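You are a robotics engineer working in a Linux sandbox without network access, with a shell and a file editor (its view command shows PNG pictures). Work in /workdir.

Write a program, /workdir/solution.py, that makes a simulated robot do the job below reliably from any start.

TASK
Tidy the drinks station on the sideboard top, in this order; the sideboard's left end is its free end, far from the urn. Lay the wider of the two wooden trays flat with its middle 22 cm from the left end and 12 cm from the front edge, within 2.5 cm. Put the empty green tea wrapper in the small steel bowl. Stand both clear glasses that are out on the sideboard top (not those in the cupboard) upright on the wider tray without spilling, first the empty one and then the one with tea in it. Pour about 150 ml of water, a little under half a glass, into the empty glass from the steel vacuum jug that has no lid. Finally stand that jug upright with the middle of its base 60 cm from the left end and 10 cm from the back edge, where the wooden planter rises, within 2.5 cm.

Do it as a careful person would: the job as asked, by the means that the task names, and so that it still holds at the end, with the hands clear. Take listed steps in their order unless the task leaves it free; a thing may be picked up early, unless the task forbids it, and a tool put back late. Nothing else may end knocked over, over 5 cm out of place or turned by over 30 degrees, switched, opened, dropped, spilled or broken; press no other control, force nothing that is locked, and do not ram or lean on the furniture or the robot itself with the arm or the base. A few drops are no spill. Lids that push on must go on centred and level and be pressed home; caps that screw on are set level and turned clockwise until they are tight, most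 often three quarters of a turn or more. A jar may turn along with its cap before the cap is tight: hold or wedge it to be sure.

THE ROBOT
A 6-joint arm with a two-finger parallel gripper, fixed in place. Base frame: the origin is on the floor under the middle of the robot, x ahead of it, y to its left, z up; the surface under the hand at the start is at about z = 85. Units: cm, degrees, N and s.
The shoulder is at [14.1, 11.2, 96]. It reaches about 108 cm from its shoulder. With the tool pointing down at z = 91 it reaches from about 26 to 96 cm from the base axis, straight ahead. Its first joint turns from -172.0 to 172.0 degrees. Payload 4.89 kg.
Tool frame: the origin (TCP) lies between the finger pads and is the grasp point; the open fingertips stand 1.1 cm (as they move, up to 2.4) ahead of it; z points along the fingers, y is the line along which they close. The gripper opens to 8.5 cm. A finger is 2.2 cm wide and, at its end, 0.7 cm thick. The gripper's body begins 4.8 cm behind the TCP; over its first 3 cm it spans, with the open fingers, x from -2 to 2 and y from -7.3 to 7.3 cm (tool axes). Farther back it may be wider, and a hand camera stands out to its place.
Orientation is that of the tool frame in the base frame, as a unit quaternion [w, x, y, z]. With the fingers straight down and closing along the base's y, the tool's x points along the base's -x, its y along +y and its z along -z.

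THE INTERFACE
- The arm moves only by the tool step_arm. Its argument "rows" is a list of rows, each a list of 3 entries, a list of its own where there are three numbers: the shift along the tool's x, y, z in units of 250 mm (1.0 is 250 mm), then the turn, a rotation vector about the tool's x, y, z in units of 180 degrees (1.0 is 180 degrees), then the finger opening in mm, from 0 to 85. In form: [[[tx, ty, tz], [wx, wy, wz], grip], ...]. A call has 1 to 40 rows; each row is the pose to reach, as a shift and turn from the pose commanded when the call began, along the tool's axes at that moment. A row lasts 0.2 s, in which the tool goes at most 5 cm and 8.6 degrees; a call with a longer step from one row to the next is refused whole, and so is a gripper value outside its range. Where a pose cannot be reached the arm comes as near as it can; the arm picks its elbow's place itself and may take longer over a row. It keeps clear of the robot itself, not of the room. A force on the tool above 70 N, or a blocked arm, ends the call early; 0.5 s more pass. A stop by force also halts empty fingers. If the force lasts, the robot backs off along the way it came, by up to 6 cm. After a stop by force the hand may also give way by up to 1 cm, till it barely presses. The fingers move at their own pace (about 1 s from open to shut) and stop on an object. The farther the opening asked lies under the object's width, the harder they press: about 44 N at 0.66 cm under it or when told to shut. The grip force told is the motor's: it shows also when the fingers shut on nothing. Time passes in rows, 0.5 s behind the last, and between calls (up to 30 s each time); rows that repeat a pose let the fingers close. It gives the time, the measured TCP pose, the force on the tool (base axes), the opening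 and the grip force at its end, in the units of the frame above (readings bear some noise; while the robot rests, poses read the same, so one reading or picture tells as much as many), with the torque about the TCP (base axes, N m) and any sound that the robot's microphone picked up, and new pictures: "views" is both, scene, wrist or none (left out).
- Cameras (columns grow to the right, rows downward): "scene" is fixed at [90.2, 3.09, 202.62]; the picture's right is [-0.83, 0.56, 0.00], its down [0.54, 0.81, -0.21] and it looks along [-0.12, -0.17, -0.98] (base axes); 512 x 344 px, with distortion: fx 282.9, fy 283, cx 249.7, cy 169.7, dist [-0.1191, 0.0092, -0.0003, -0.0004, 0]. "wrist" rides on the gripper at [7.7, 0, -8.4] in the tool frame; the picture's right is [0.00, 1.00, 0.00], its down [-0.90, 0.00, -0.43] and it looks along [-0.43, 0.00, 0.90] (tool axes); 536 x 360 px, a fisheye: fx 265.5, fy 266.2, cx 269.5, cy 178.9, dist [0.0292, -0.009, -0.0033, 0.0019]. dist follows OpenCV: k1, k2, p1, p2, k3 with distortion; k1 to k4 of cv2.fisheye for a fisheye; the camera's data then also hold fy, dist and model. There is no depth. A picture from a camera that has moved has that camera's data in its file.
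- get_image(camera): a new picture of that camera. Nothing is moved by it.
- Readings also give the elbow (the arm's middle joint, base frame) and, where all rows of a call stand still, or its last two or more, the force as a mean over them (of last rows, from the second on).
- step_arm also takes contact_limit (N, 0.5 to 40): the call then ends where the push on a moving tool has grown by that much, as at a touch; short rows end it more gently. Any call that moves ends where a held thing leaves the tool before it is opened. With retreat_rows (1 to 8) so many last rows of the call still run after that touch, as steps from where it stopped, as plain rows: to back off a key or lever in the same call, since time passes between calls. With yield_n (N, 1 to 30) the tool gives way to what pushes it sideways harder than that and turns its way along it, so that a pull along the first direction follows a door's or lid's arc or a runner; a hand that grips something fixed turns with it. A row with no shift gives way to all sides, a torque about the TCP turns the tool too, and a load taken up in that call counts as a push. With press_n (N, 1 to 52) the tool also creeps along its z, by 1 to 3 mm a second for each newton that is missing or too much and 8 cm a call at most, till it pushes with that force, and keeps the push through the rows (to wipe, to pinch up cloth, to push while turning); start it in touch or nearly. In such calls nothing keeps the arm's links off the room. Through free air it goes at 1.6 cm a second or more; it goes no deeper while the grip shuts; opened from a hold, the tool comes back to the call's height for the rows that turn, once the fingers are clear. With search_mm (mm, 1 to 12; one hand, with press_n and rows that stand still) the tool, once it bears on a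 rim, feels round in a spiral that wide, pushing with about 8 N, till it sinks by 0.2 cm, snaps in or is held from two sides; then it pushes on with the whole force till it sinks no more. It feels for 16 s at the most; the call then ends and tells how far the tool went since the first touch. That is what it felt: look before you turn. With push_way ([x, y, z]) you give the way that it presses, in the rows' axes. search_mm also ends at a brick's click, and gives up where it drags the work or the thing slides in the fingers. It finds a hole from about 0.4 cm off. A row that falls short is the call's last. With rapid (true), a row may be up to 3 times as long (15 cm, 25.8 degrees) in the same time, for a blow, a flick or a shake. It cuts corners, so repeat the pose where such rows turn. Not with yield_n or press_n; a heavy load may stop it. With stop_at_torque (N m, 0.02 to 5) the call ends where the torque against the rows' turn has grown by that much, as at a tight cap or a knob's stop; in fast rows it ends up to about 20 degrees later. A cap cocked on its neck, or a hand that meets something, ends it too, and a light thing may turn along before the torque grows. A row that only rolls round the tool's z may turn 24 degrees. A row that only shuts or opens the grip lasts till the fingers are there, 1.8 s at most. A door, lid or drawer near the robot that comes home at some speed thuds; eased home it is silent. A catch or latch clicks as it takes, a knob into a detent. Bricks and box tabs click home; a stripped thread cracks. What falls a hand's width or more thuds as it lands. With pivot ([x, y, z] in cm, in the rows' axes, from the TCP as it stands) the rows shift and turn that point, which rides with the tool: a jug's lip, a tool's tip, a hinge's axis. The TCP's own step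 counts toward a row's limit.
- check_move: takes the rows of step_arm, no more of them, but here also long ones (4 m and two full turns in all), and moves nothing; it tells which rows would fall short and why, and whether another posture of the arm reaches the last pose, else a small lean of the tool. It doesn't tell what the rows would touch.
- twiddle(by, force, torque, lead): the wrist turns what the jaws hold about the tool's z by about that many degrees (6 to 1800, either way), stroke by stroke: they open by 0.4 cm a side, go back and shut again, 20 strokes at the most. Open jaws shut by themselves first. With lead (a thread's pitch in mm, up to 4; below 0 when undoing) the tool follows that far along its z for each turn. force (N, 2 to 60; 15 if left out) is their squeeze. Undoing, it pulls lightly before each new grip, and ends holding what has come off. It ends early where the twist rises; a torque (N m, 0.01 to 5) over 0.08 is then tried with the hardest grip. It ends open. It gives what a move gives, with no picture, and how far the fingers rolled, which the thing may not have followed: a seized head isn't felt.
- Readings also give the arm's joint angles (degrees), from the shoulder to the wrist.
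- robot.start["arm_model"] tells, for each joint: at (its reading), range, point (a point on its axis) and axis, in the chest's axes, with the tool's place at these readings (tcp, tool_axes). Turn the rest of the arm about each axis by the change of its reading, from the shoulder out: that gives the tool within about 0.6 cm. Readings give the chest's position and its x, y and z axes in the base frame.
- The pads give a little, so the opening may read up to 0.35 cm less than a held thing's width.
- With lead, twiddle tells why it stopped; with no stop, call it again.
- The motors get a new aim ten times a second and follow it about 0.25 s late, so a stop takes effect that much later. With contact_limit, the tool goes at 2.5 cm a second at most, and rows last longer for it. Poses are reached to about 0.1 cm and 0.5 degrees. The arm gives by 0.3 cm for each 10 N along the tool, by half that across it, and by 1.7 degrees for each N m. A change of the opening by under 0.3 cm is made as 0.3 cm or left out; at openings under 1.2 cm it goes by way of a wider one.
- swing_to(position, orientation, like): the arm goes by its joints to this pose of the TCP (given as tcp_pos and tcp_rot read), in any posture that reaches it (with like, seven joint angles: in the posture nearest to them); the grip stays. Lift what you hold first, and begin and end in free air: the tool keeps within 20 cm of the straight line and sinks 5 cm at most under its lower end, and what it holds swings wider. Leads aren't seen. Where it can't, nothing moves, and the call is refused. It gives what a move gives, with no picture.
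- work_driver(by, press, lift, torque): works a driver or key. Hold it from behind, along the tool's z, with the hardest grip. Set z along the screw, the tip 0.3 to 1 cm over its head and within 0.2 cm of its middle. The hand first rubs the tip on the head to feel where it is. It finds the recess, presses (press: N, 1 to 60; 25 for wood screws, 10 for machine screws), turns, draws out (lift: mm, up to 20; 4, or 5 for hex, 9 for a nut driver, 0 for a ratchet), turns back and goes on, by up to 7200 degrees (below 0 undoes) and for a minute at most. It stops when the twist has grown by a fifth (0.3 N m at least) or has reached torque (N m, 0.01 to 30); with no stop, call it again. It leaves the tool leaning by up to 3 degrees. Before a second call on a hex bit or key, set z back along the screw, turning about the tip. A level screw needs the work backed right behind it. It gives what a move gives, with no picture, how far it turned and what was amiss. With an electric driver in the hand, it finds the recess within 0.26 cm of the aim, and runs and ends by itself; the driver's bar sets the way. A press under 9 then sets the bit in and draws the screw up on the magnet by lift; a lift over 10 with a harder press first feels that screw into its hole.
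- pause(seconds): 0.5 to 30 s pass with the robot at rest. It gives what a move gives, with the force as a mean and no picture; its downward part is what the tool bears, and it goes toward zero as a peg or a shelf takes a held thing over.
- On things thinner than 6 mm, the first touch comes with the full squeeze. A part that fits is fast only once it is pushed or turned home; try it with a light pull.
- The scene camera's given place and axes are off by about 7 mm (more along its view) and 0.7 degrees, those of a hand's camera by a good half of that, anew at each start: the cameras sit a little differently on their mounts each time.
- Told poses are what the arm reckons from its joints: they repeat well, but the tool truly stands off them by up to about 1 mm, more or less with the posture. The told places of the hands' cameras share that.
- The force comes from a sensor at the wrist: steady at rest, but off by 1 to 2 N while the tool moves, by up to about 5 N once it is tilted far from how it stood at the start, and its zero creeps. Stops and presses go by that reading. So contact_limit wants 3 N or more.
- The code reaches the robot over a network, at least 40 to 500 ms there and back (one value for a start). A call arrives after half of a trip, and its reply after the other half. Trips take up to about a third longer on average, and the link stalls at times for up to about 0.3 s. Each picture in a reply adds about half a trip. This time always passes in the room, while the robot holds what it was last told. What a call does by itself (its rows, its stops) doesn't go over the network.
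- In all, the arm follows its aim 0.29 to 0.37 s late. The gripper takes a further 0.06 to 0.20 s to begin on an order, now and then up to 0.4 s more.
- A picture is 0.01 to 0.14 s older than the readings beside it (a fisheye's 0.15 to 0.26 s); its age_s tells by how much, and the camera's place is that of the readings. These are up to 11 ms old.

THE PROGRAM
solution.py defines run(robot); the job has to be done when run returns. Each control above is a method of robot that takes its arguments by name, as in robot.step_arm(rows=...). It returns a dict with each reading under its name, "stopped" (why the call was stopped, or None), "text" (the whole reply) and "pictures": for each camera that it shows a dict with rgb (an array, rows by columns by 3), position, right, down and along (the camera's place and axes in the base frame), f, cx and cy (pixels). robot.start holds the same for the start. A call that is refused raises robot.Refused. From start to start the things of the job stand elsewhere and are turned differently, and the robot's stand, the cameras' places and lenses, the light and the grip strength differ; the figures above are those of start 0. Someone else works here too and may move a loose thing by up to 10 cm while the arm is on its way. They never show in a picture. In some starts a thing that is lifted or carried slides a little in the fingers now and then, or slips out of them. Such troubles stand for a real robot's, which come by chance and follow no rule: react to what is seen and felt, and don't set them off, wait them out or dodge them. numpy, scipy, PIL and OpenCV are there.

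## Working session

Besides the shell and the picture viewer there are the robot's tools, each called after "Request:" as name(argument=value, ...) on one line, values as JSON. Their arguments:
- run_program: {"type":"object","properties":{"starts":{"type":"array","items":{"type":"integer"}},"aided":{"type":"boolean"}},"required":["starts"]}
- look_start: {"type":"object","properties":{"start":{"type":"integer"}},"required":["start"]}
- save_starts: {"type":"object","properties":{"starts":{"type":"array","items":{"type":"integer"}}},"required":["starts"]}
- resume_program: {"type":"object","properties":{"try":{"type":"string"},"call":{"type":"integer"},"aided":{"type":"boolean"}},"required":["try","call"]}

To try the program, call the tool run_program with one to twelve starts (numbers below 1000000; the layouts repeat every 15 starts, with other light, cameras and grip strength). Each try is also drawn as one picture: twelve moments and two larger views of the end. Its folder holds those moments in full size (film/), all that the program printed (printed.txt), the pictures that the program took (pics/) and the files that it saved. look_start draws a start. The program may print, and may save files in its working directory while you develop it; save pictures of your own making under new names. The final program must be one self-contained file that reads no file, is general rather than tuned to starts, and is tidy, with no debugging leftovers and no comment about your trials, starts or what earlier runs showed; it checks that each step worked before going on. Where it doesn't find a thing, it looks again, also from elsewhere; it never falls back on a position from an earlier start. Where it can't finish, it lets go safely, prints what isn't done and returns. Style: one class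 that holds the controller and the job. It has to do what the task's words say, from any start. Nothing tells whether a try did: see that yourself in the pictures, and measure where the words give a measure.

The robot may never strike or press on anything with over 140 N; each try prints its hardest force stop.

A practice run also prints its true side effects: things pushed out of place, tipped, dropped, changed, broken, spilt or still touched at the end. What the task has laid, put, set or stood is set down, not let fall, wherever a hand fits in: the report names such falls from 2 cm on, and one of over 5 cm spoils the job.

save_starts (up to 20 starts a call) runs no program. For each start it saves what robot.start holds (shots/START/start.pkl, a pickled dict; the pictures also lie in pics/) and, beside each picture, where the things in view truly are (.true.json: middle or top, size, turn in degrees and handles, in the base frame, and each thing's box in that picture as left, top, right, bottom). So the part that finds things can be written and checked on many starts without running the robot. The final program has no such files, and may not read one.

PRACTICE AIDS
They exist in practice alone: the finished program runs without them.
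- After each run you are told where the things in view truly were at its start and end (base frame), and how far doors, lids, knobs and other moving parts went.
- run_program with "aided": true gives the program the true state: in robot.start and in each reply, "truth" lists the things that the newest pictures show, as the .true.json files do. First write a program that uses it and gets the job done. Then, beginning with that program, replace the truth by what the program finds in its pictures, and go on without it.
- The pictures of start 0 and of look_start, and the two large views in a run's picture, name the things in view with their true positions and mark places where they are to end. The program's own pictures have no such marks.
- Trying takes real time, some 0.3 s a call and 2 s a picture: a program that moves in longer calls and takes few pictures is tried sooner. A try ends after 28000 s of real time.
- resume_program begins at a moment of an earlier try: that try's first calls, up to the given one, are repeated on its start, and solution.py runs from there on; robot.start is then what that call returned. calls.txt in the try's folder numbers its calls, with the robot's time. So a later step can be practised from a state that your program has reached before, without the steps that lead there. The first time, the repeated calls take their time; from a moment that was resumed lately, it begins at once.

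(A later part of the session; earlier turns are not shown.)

View /workdir/tmp/m_scene_0.png

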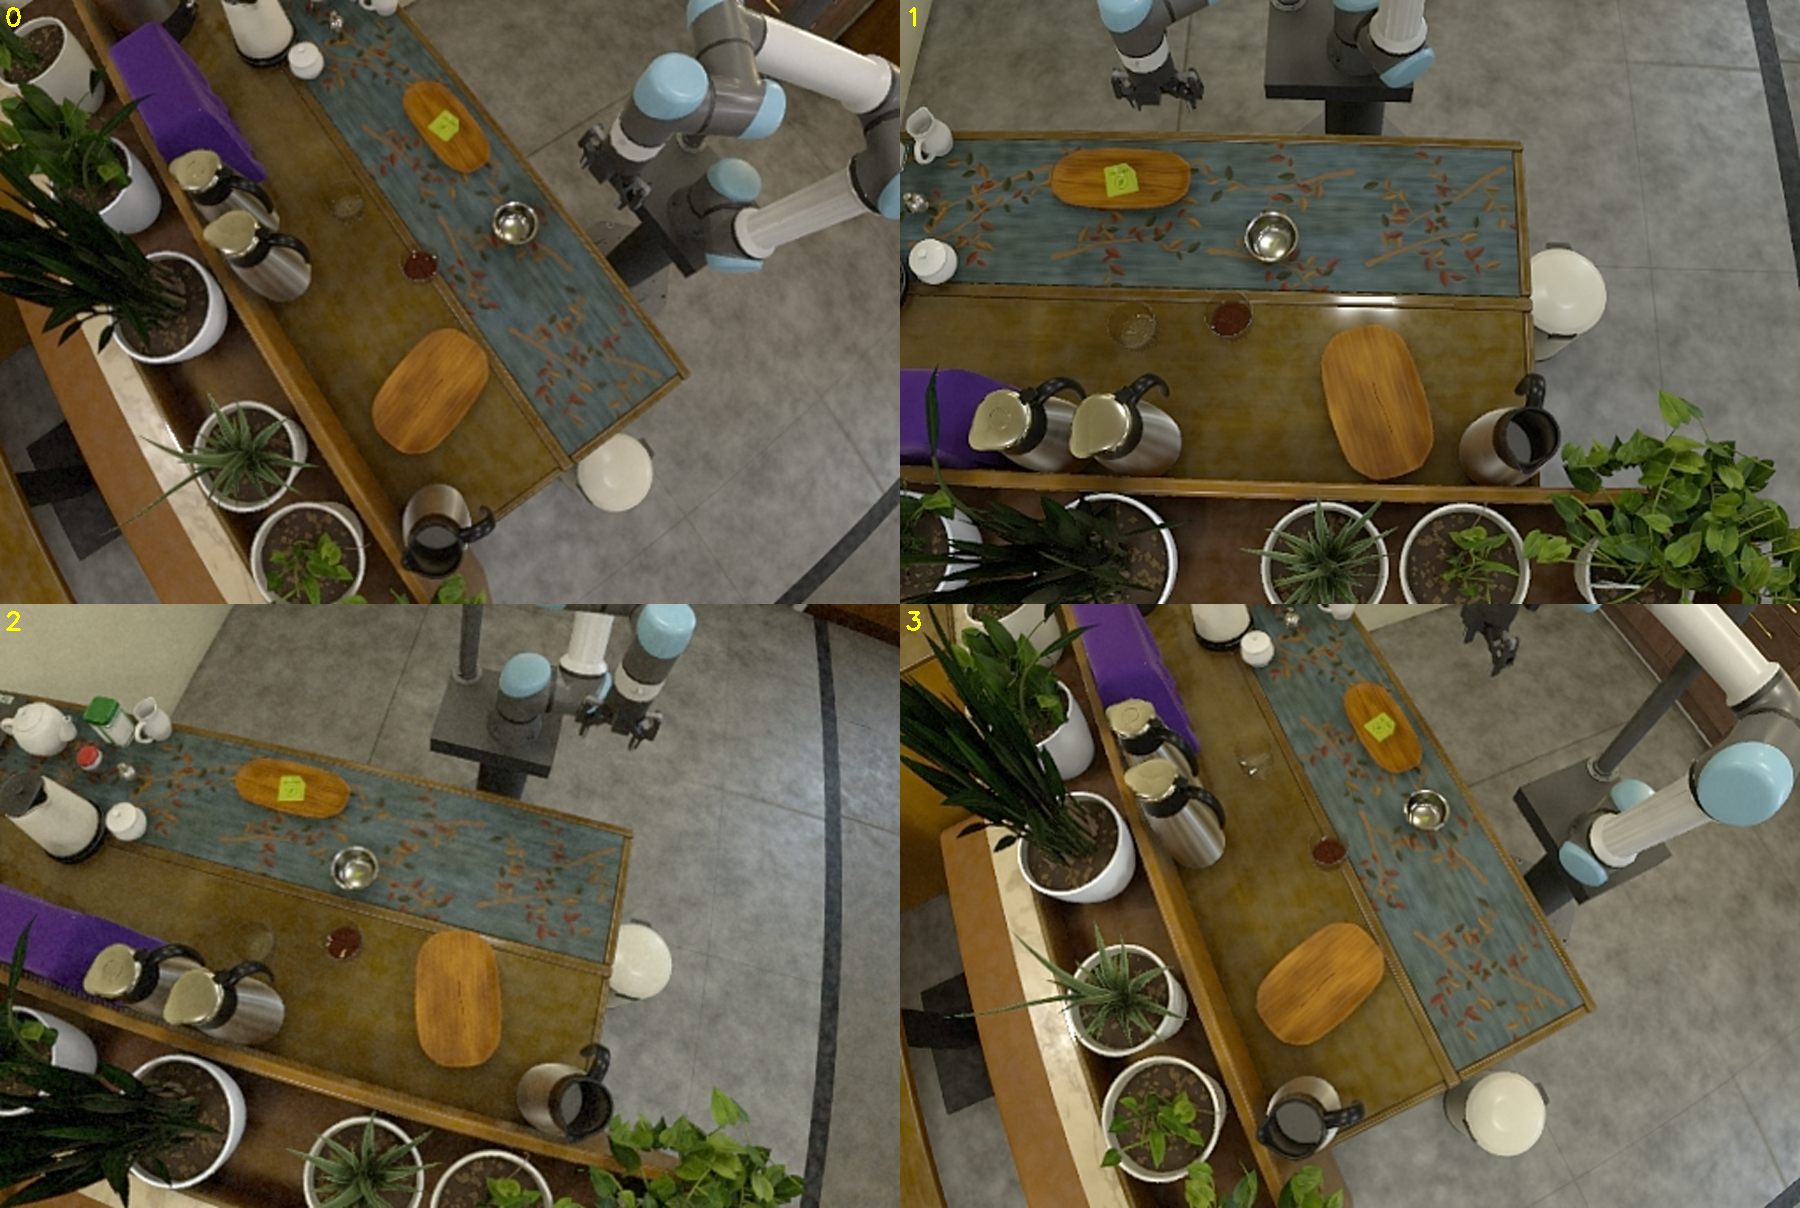

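View /workdir/tmp/m_wrist_0.png

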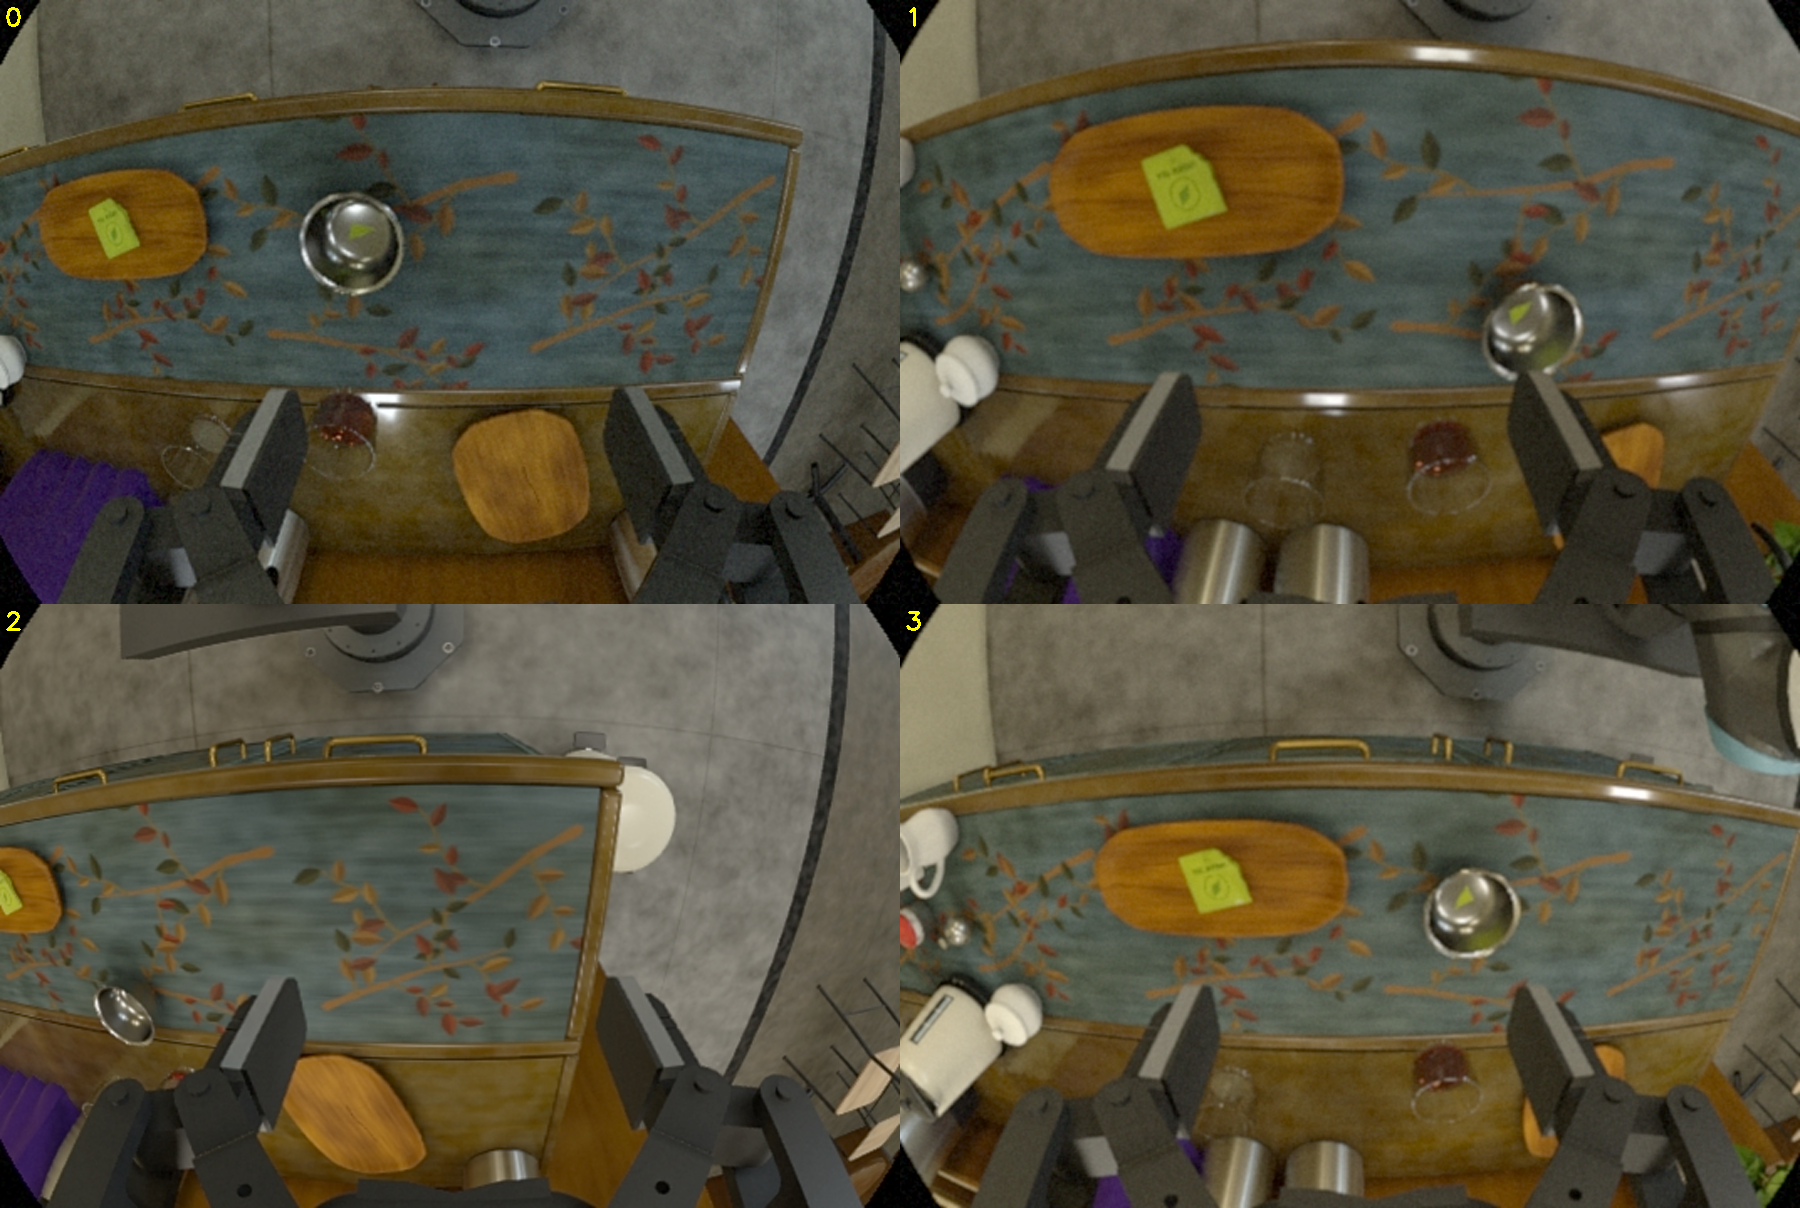

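View /workdir/tmp/m_scene_8.png

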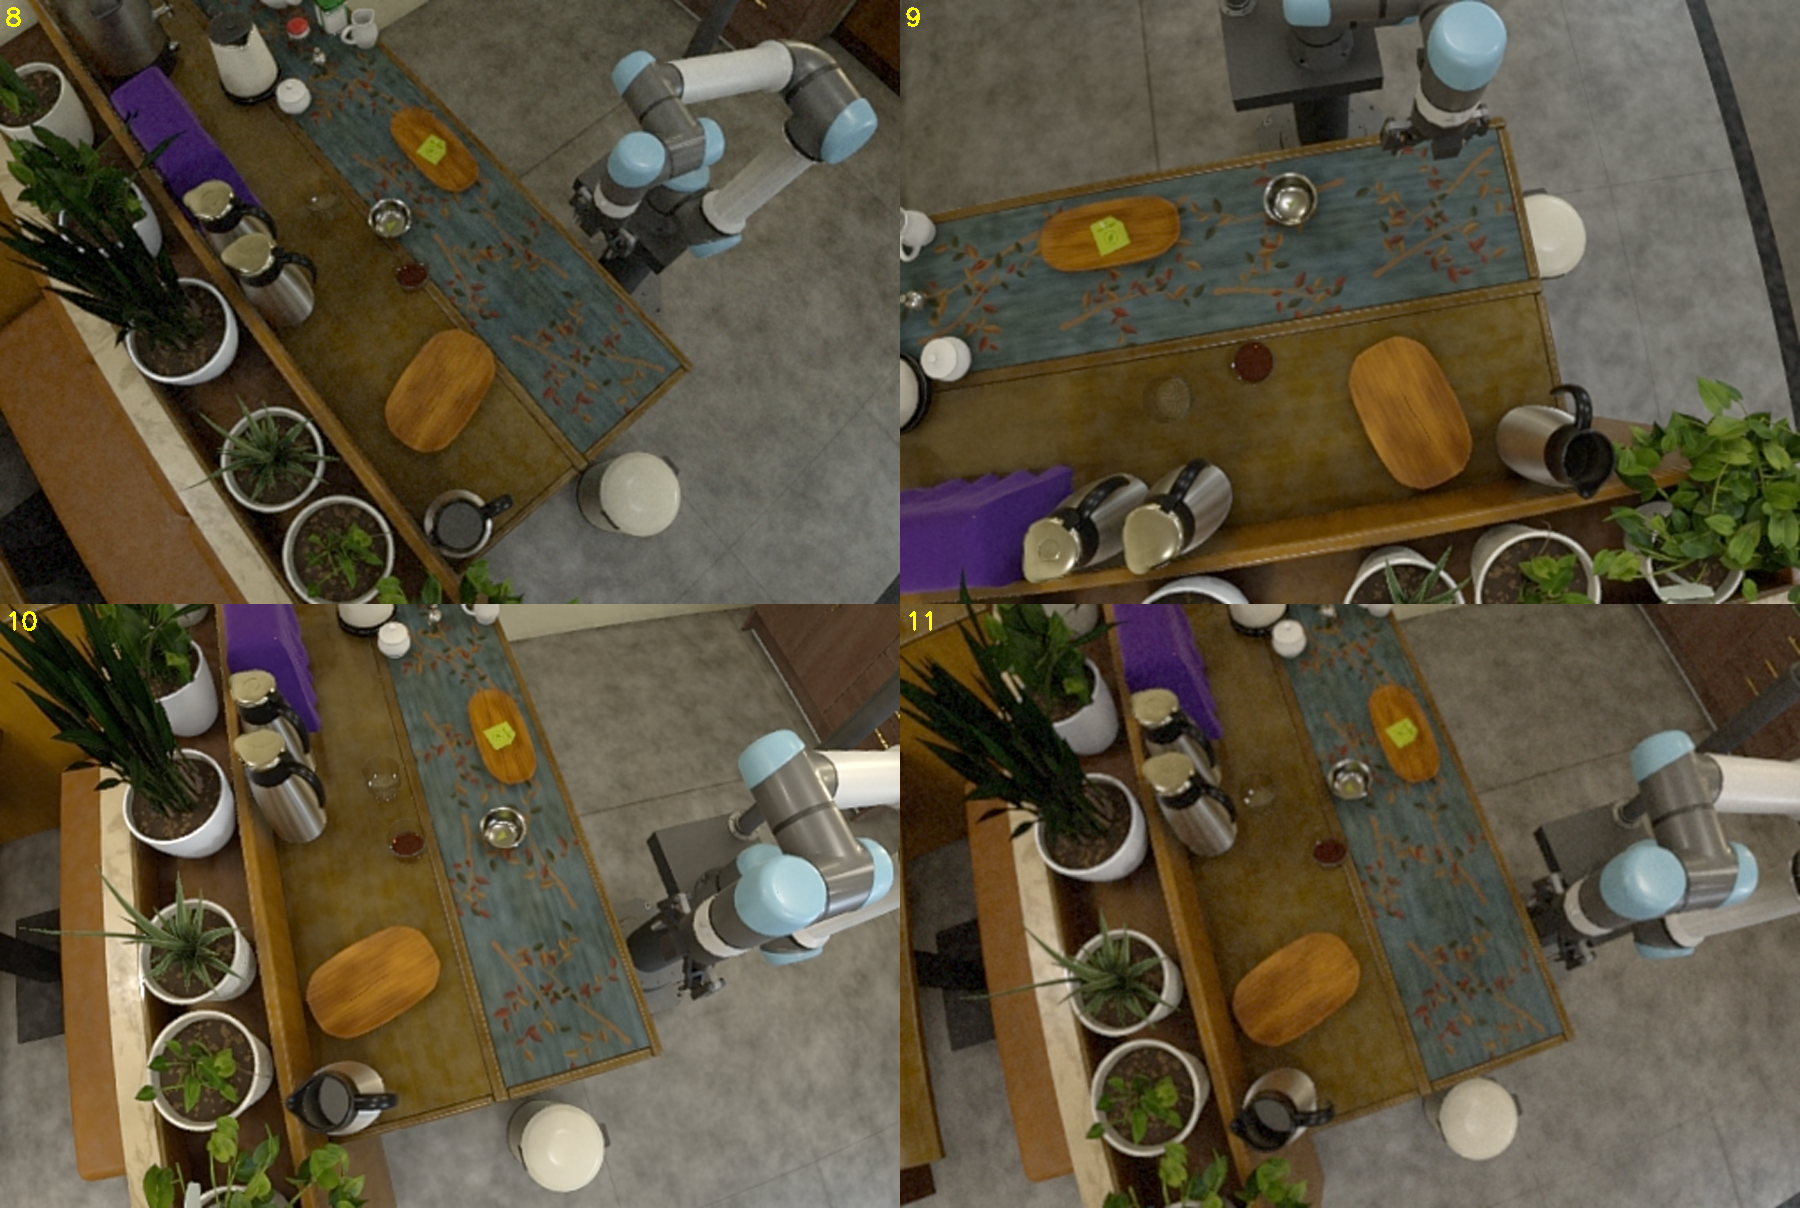

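```bash
cd /workdir && mkdir -p dev && cat > dev/base.py <<'E'
import numpy as np, cv2, pickle, json
from scipy.spatial.transform import Rotation as Rot
np.set_printoptions(precision=2, suppress=True, linewidth=160)

def rot(axis, deg):
    a=np.asarray(axis,float)
    return Rot.from_rotvec(a/np.linalg.norm(a)*np.radians(deg)).as_matrix()
X,Y,Z=np.eye(3)
DOWN=np.array([[-1.,0,0],[0,1,0],[0,0,-1]])
def tool(yaw=0,pitch=0,roll=0):
    """yaw: heading of the lean; pitch: lean of the fingers from straight down toward the heading; roll about tool z (0: camera behind/below)"""
    return rot(Z,yaw)@rot(Y,-pitch)@DOWN@rot(Z,roll)
def quat(R):
    x,y,z,w=Rot.from_matrix(R).as_quat(); return [float(w),float(x),float(y),float(z)]
def mat(q):
    return Rot.from_quat([q[1],q[2],q[3],q[0]]).as_matrix()

class Arm:
    def __init__(s,start):
        m=start['arm_model']; s.at=np.array(m['at']); s.pt=np.array(m['point'])+np.array(start['chest position']); s.ax=np.array(m['axis'])
        s.rng=np.array(m['range']); s.tcp=np.array(m['tcp'])+np.array(start['chest position']); s.R=np.array(m['tool_axes']).T
        s.use=[0,1,3,4,5,6]
    def fk(s,q):
        R=np.eye(3); t=np.zeros(3); pts=[];axs=[]
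        for i in s.use:
            p=R@s.pt[i]+t; a=R@s.ax[i]; pts.append(p); axs.append(a/np.linalg.norm(a))
            Q=rot(a,q[i]-s.at[i]); R=Q@R; t=Q@(t-p)+p
        return R@s.tcp+t,R@s.R,np.array(pts),np.array(axs)
    def ik(s,p,R,q0,it=60):
        q=np.array(q0,float)
        for _ in range(it):
            pp,RR,pts,axs=s.fk(q)
            e=np.r_[(p-pp)/30,Rot.from_matrix(R@RR.T).as_rotvec()]
            if np.linalg.norm(e)<1e-4: break
            J=np.vstack([np.cross(axs,pp-pts).T/30,axs.T])
            d=J.T@np.linalg.solve(J@J.T+1e-4*np.eye(6),e)
            d*=min(1,0.3/np.abs(d).max())
            q[s.use]+=np.degrees(d)
        return q,np.linalg.norm(e)

class Ctl:
    def __init__(s,robot):
        s.robot=robot; s.st=robot.start; s.grip=85; s.shots=[]
    @property
    def p(s): return np.array(s.st['tcp_pos'],float)
    @property
    def R(s): return mat(s.st['tcp_rot'])
    def rows(s,poses,grip=None):
        p0,R0=s.p,s.R
        if grip is not None: s.grip=grip
        return [[(R0.T@(p-p0)/25).tolist(),(Rot.from_matrix(R0.T@R).as_rotvec()/np.pi).tolist(),float(s.grip)] for p,R in poses]
    def move(s,p=None,R=None,grip=None,step=4.0,turn=7.0,views='none',hold=0,smooth=False,**kw):
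        p0,R0=s.p,s.R
        p=p0 if p is None else np.array(p,float); R=R0 if R is None else R
        w=Rot.from_matrix(R0.T@R).as_rotvec()
        n=max(1,int(np.ceil((1.5 if smooth else 1)*max(np.linalg.norm(p-p0)/step,np.degrees(np.linalg.norm(w))/turn))))
        ts=np.arange(1,n+1)/n
        if smooth: ts=ts*ts*(3-2*ts)
        poses=[(p0+t*(p-p0),R0@Rot.from_rotvec(w*t).as_matrix()) for t in ts]+[(p,R)]*hold
        while poses:
            part,poses=poses[:40],poses[40:]
            s.st=s.robot.step_arm(rows=s.rows(part,grip),views='none' if poses else views,**kw)
            if s.st['stopped']: print('  stopped:',s.st['stopped']); break
        return s.st
    def swing(s,p,R,like=None):
        kw={} if like is None else dict(like=[float(v) for v in like])
        s.st=s.robot.swing_to(position=[float(v) for v in p],orientation=quat(R),**kw)
    def show(s,tag=''):
        t=s.st
        print(tag,'t',t['time'],'p',t['tcp_pos'],'F',t['ft_force'],'T',t['ft_torque'],'w',t['grip_width'],t['grip_force'],'q',t['joint angles'],t['stopped'] or '')
    def snap(s,cam='wrist',tag=''):
        r=s.robot.get_image(camera=cam)
        s.shots.append((tag,cam,r['pictures'][cam],r.get('truth'),dict(p=s.p,R=s.R)))
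        return r
    def save(s):
        pickle.dump(s.shots,open('shots.pkl','wb'))
def find(truth,name):
    if isinstance(truth,dict): truth=truth.get('things',truth)
    return [t for t in truth if t['name']==name]
E
cat > tmp/ik0.py <<'E'
exec(open('dev/base.py').read())
st=pickle.load(open('shots/1/start.pkl','rb')); A=Arm(st); q0=np.array(st['joint angles'])
qB=np.array([0,0,0,100,200,-90,0.])
for name,p,R in [('down',[60,0,110],tool()),('jugA',[70,25,106],tool(0,90)),('jugA',[70,25,115],tool(0,60)),('side',[89,-5,112],tool(90,60)),('downflip',[60,0,110],tool(0,0,180)),('horiz',[70,25,106],tool(0,90,180)),('glass',[70,-24,90],tool(-20,70,180))]:
    for qs in (q0,qB,qB*[1,1,1,1,0,1,1]-[0,0,0,0,40,0,0]):
        q,e=A.ik(np.array(p,float),R,qs,200); print(name,q,round(e,4),A.fk(q)[2][3])
E
python3 tmp/ik0.py
```

```text
down [-14.38   4.51   0.    91.59  96.09  90.   -14.38] 0.0 [ 47.16  -9.82 134.21]
down [ -14.38   33.08    0.     53.12  266.2   -90.   -194.38] 0.0 [ 66.54 -14.78 134.21]
down [ -14.38   33.08    0.     53.12  -93.8   -90.   -194.38] 0.0 [ 66.54 -14.78 134.21]
jugA [ 15.56  36.89   0.   113.23 240.12 105.56  -0.  ] 0.0 [49.2  12.77 96.01]
jugA [  15.56   36.89    0.    113.23  240.12 -254.44   -0.  ] 0.0 [49.2  12.77 96.01]
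jugA [  15.56   16.16    0.    105.93   32.08 -105.56 -180.  ] 0.0 [ 49.2   12.77 116.  ]
jugA [ 14.52  11.65   0.   107.52 178.36 102.54   7.38] 0.0 [ 47.26  11.42 118.52]
jugA [  14.52   19.02    0.     71.69  329.9  -102.54 -172.62] 0.0 [ 57.18  13.99 135.69]
jugA [  14.52   19.02    0.     71.69  -30.1  -102.54 -172.62] 0.0 [ 57.18  13.99 135.69]
side [ -26.26   62.09    0.      8.82   33.59   38.98 -134.51] 0.1205 [ 73.22 -32.36 128.71]
side [-26.35  74.69   0.     4.49 221.71 -38.78  45.33] 0.5029 [ 77.55 -34.64 114.58]
side [ -26.38   78.2     0.     -2.93 -142.2   -38.69   45.31] 0.5057 [ 77.55 -34.7  114.66]
downflip [ -14.39    4.5     0.     91.6    96.09   90.   -194.38] 0.0 [ 47.16  -9.82 134.21]
downflip [-14.38  33.07   0.    53.14 266.21 -90.   -14.38] 0.0 [ 66.53 -14.79 134.21]
downflip [-14.38  33.07   0.    53.14 -93.79 -90.   -14.38] 0.0 [ 66.53 -14.79 134.21]
horiz [  15.56   36.89    0.    113.24  240.13  105.56 -180.  ] 0.0 [49.2  12.76 96.  ]
horiz [  15.56   16.16    0.    105.94  392.1  -105.56   -0.  ] 0.0001 [ 49.2   12.76 115.99]
horiz [  15.56   16.16    0.    105.93   32.09 -105.56   -0.  ] 0.0 [ 49.2   12.77 115.99]
glass [ -37.94   43.8     0.    120.5   233.37   73.18 -186.32] 0.0 [ 38.   -24.04  88.94]
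glass [-37.93  25.72   0.   107.16 381.95 -73.18  -6.32] 0.0 [ 43.63 -28.43 107.61]
glass [-37.93  25.72   0.   107.16  21.95 -73.18  -6.32] 0.0 [ 43.63 -28.43 107.62]
```

```bash
cd /workdir && cat > dev/tour.py <<'E'
def run(robot):
    c=Ctl(robot); print(robot.start.keys()); print(type(robot.start['truth']))
    def go(tag,p,R):
        c.move(p,R); c.show(tag); c.snap('wrist',tag)
    go('mid',[55,0,120],tool(0,0))
    go('jug_front',[72,27,112],tool(0,55))
    go('jug_front2',[78,22,120],tool(15,40))
    go('jug_up',[80,22,128],tool(15,30))
    go('jug_top',[96,27,126],tool(15,10))
    go('jug_up2',[80,10,128],tool(15,30))
    go('jug_side',[84,8,113],tool(55,50))
    go('tray_low',[68,3,94],tool(0,35))
    go('tray_top',[85,4,105],tool(0,-10))
    go('x',[68,-10,112],tool(0,20))
    go('glass_low',[64,-30,101],tool(-10,40))
    go('glass_top',[76,-24,105],tool(0,-10))
    go('glass_top2',[78,-42,105],tool(0,-10))
    go('lidjugs',[80,-25,112],tool(-20,45))
    go('x',[55,-40,112],tool(0,0))
    go('wrapper',[44,-50,95],tool(0,0))
    go('wrapper_low',[44,-40,93],tool(-90,35))
    go('x',[50,-30,112],tool(0,0))
    go('bowl',[58,-17,100],tool(0,0))
    go('x',[50,0,110],tool(0,0))
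    go('strip',[62,20,93],tool(70,30))
    c.save()
E
cat dev/base.py dev/tour.py > solution.py
```

```text
(no output)
```

Request:
run_program(starts=[1], aided=true)

```text
start 1: the program ran to its end; ended at 71 s after 42 calls; force stops 0; side effects: none; picture: runs/003_start1/film.png
truly, at the start (base frame, cm): wide wooden tray middle [89.7, 4.6, 85.9], turned -163.0 degrees; sideboard top top [68.9, -62.5, 85.0], turned -90.0 degrees; empty tea wrapper middle [43.7, -50.3, 86.1], its own corners [[40.6, -49.0, 86.1], [41.4, -54.1, 86.0], [48.3, -52.4, 86.0], [46.6, -45.9, 86.2]], 100% lying open; steel bowl middle [57.9, -16.9, 87.6], turned -12.0 degrees; glass middle [77.6, -42.3, 89.3], turned -82.0 degrees; glass middle [75.0, -24.0, 89.3], turned -90.0 degrees; open vacuum jug middle [97.0, 27.7, 99.9], turned 167.0 degrees; jug row's left end top [98.0, -24.5, 85.0], turned -90.0 degrees; narrow wooden tray middle [44.0, -50.0, 85.9], turned -90.0 degrees; torn wrapper scrap middle [57.8, -16.9, 85.5], its own corners [[57.5, -18.1, 85.6], [59.5, -17.3, 85.4], [58.3, -16.6, 85.5], [56.5, -15.6, 85.5]], 100% lying open
truly, at the end (base frame, cm): wide wooden tray middle [89.7, 4.6, 85.9], turned -163.0 degrees; sideboard top top [68.9, -62.5, 85.0], turned -90.0 degrees; empty tea wrapper middle [43.7, -50.3, 86.1], its own corners [[40.6, -49.0, 86.1], [41.4, -54.1, 86.0], [48.3, -52.4, 86.0], [46.6, -45.9, 86.2]], 100% lying open; steel bowl middle [57.9, -16.9, 87.6], turned -12.0 degrees; glass middle [77.6, -42.3, 89.3], turned -82.0 degrees; glass middle [75.0, -24.0, 89.3], turned -90.0 degrees; open vacuum jug middle [97.0, 27.7, 99.9], turned 167.0 degrees; jug row's left end top [98.0, -24.5, 85.0], turned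 -90.0 degrees
truly, parts that move: tea jug lid turns from 0 (shut) to 78 (open) degrees: -0 at the start, -0 to -0 on the way, -0 at the end; water jug lid turns from 0 (shut) to 78 (open) degrees: -0 at the start, -0 to -0 on the way, -0 at the end; middle left sideboard drawer slides from 0 (shut) to 320 (open) mm: 0 at the start, 0 to 0 on the way, 0 at the end
8.4] 
jug_up t 11.5 p [80.02, 22.07, 127.9] F [-0.6, 0.2, 0.0] T [-0.02, -0.11, -0.03] w 8.52 0.1 q [5.0, 23.3, 0.0, 53.6, 106.6, 84.8, -8.8] 
jug_top t 14.3 p [86.66, 24.05, 127.23] F [-0.9, 1.1, 0.1] T [-0.16, -0.15, -0.04] w 8.52 0.1 q [6.5, 51.0, 0.0, 2.7, 75.4, 86.7, -8.0] 
jug_up2 t 17.2 p [79.91, 10.02, 128.03] F [0.1, 1.1, -0.4] T [-0.14, -0.04, -0.08] w 8.52 0.0 q [-6.0, 19.2, 0.0, 58.8, 106.3, 79.8, -18.5] 
jug_side t 20.5 p [84.06, 8.04, 112.97] F [-0.8, 0.3, -0.8] T [0.06, -0.21, -0.08] w 8.52 0.0 q [-17.5, 26.4, 0.0, 77.1, 123.5, 42.8, -63.4] 
tray_low t 24.1 p [67.92, 2.93, 93.98] F [-0.3, 1.1, 0.8] T [-0.13, 0.0, -0.08] w 8.52 0.1 q [-12.5, 15.6, 0.0, 121.9, 172.1, 83.2, -10.2] 
tray_top t 27.7 p [85.08, 4.03, 105.01] F [-0.6, 0.3, 0.1] T [-0.03, -0.08, 0.0] w 8.52 0.1 q [-6.5, 54.1, 0.0, 21.6, 65.8, 91.0, -6.5] 
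x t 30.8 p [68.01, -10.04, 111.96] F [0.0, 1.4, 0.5] T [-0.19, 0.01, -0.06] w 8.52 0.2 q [-24.8, 6.6, 0.0, 93.2, 117.9, 81.5, -23.5] 
glass_low t 34.0 p [63.91, -29.98, 101.1] F [-0.4, 1.7, 0.1] T [-0.19, -0.01, -0.16] w 8.52 0.2 q [-47.9, 12.2, 0.0, 114.2, 159.6, 66.9, -31.0] 
glass_top t 37.5 p [76.09, -24.01, 105.05] F [0.4, -0.5, -0.1] T [0.07, 0.03, -0.01] w 8.52 0.1 q [-27.7, 40.9, 0.0, 45.8, 78.0, 94.9, -27.1] 
glass_top2 t 40.4 p [77.52, -39.54, 104.82] F [0.0, 0.4, -0.1] T [-0.02, 0.0, 0.02] w 8.52 0.0 q [-36.7, 62.4, 0.0, 6.2, 61.1, 95.6, -36.1] 
lidjugs t 44.1 p [80.0, -24.91, 111.99] F [-0.5, 1.2, 0.6] T [-0.11, -0.01, -0.1] w 8.52 0.1 q [-30.9, 21.4, 0.0, 88.5, 154.3, 82.3, -8.0] 
x t 47.7 p [54.95, -40.07, 112.0] F [0.6, -0.1, 0.0] T [0.01, 0.09, 0.01] w 8.52 0.0 q [-51.6, 17.3, 0.0, 73.3, 90.5, 89.9, -51.8] 
wrapper t 50.8 p [43.99, -50.02, 94.93] F [-0.1, 0.7, 0.5] T [-0.1, -0.01, 0.02] w 8.52 0.1 q [-65.1, 21.8, 0.0, 92.8, 114.5, 90.0, -64.9] 
wrapper_low t 55.6 p [43.98, -39.97, 93.06] F [0.5, 0.2, 0.2] T [-0.02, 0.07, -0.08] w 8.52 0.0 q [-51.3, 12.7, 0.0, 125.7, 167.0, 111.2, 33.3] 
x t 60.3 p [49.95, -29.91, 112.01] F [0.7, -0.4, -0.9] T [0.07, 0.09, 0.0] w 8.52 0.1 q [-48.8, 3.0, 0.0, 90.4, 93.6, 90.1, -49.0] 
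bowl t 63.1 p [57.99, -17.03, 99.96] F [0.7, 0.1, 0.6] T [-0.02, 0.06, 0.0] w 8.52 0.1 q [-32.4, 8.6, 0.0, 102.1, 110.7, 89.9, -32.4] 
x t 66.2 p [49.96, 0.05, 110.05] F [0.1, 0.4, -0.8] T [-0.05, -0.02, 0.0] w 8.52 0.1 q [-17.6, -9.6, 0.0, 105.0, 95.3, 90.1, -17.6] 
strip t 70.3 p [62.02, 19.97, 93.01] F [-0.9, -0.3, -0.5] T [0.08, -0.19, -0.03] w 8.52 0.1 q [-5.4, 14.3, 0.0, 114.7, 137.2, 61.0, -73.2]
```

```bash
cd /workdir && ls runs/003_start1 runs/003_start1/pics | head -60; head -c 1500 runs/003_start1/printed.txt; cat > dev/mont.py <<'E'
import sys,pickle,numpy as np,cv2,glob
def mont(ims,cols,out,scale=1.5,g=0.7):
    o=[]
    for tag,im in ims:
        im=(255*(im[:,:,::-1]/255.)**g).astype(np.uint8)
        im=cv2.resize(im,(int(536*scale),int(360*scale)),interpolation=cv2.INTER_CUBIC)
        cv2.putText(im,str(tag),(5,20),0,0.6,(0,255,255),1); o.append(im)
    while len(o)%cols: o.append(o[0]*0)
    cv2.imwrite(out,np.vstack([np.hstack(o[i:i+cols]) for i in range(0,len(o),cols)]))
if __name__=='__main__':
    run=glob.glob('runs/%s_*'%sys.argv[1])[0]
    sh=pickle.load(open(run+'/shots.pkl','rb'))
    idx=[int(a) for a in sys.argv[2].split(',')] if sys.argv[2]!='all' else range(len(sh))
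    mont([(f'{i} {sh[i][0]}',sh[i][2]['rgb']) for i in idx],int(sys.argv[3]) if len(sys.argv)>3 else 2,'tmp/m.png',float(sys.argv[4]) if len(sys.argv)>4 else 1.5)
E
python3 dev/mont.py 003 1,2,4,6
```

```text
runs/003_start1:
calls.txt
film
film.png
pics
printed.txt
shots.pkl
solution.py

runs/003_start1/pics:
000_scene.json
000_scene.png
000_wrist.json
000_wrist.png
002_wrist.json
002_wrist.png
005_wrist.json
005_wrist.png
007_wrist.json
007_wrist.png
010_wrist.json
010_wrist.png
012_wrist.json
012_wrist.png
015_wrist.json
015_wrist.png
017_wrist.json
017_wrist.png
020_wrist.json
020_wrist.png
022_wrist.json
022_wrist.png
025_wrist.json
025_wrist.png
027_wrist.json
027_wrist.png
030_wrist.json
030_wrist.png
032_wrist.json
032_wrist.png
035_wrist.json
035_wrist.png
037_wrist.json
037_wrist.png
040_wrist.json
040_wrist.png
042_wrist.json
042_wrist.png
045_wrist.json
045_wrist.png
048_wrist.json
048_wrist.png
050_wrist.json
050_wrist.png
053_wrist.json
053_wrist.png
dict_keys(['stopped', 'text', 'time', 'tcp_pos', 'tcp_rot', 'ft_force', 'ft_torque', 'grip_width', 'grip_force', 'joint angles', 'elbow', 'chest position', 'chest axes', 'truth', 'pictures', 'arm_model'])
<class 'list'>
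mid t 2.7 p [55.0, 0.09, 120.01] F [-0.2, 0.2, -0.5] T [-0.01, -0.07, 0.02] w 8.52 0.1 q [-15.7, -2.2, 0.0, 83.7, 81.5, 90.2, -15.6] 
jug_front t 6.4 p [71.97, 26.97, 112.26] F [-1.2, 0.6, 0.9] T [-0.04, -0.04, -0.08] w 8.52 0.0 q [15.7, 15.7, 0.0, 103.2, 172.9, 102.7, 9.7] 
jug_front2 t 9.0 p [78.01, 21.97, 119.98] F [-1.5, 0.7, -0.2] T [-0.05, -0.2, -0.09] w 8.52 0.1 q [4.6, 15.9, 0.0, 81.0, 136.3, 83.4, -8.4] 
jug_up t 11.5 p [80.02, 22.07, 127.9] F [-0.6, 0.2, 0.0] T [-0.02, -0.11, -0.03] w 8.52 0.1 q [5.0, 23.3, 0.0, 53.6, 106.6, 84.8, -8.8] 
jug_top t 14.3 p [86.66, 24.05, 127.23] F [-0.9, 1.1, 0.1] T [-0.16, -0.15, -0.04] w 8.52 0.1 q [6.5, 51.0, 0.0, 2.7, 75.4, 86.7, -8.0] 
jug_up2 t 17.2 p [79.91, 10.02, 128.03] F [0.1, 1.1, -0.4] T [-0.14, -0.04, -0.08] w 8.52 0.0 q [-6.0, 19.2, 0.0, 58.8, 106.3, 79.8, -18.5] 
jug_side t 20.5 p [84.06, 8.04, 112.97] F [-0.8, 0.3, -0.8] T [0.06, -0.21, -0.08] w 8.52 0.0 q [-17.5, 26.4, 0.0, 77.1, 123.5, 42.8, -63.4] 
tray_low t 24.1 p [67.92, 2.93, 93.98] F [-0.3, 1.1, 0.8] T [-0.13, 0.0, -0.08] w 8.52 0.1 q [-12.5, 15.6, 0.0, 121.9, 172.1, 83.2, -10.2] 
tray_top t 27.7 p [85.08, 4.03, 105.01] F [-0.6, 0.3, 0.1] T [-0.03, -0.08, 0.0] w 8.52 0.1 q [-6.5, 54.1, 0.0, 21.6, 65.8, 91.0, -6.5] 
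x t 30.8 p [68.01, -10.04, 11
```

View /workdir/tmp/m.png

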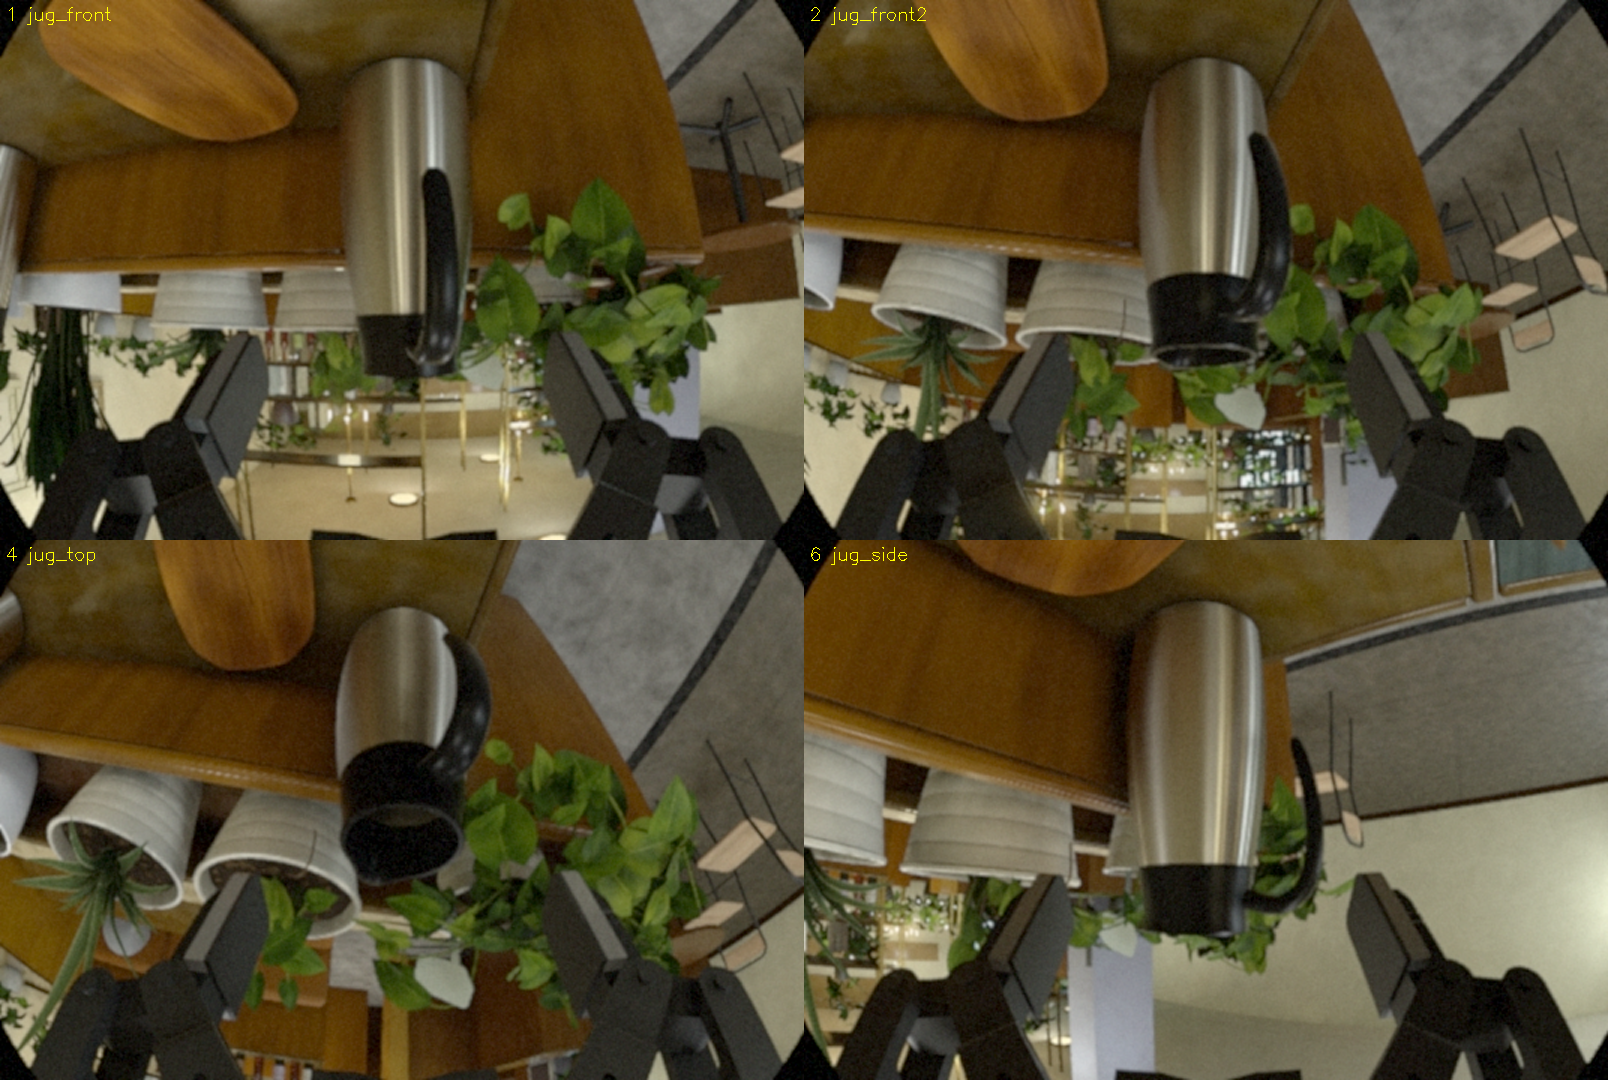

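```bash
cd /workdir && python3 dev/mont.py 003 7,10,11,13,15,16 2 1.5
```

```text
(no output)
```

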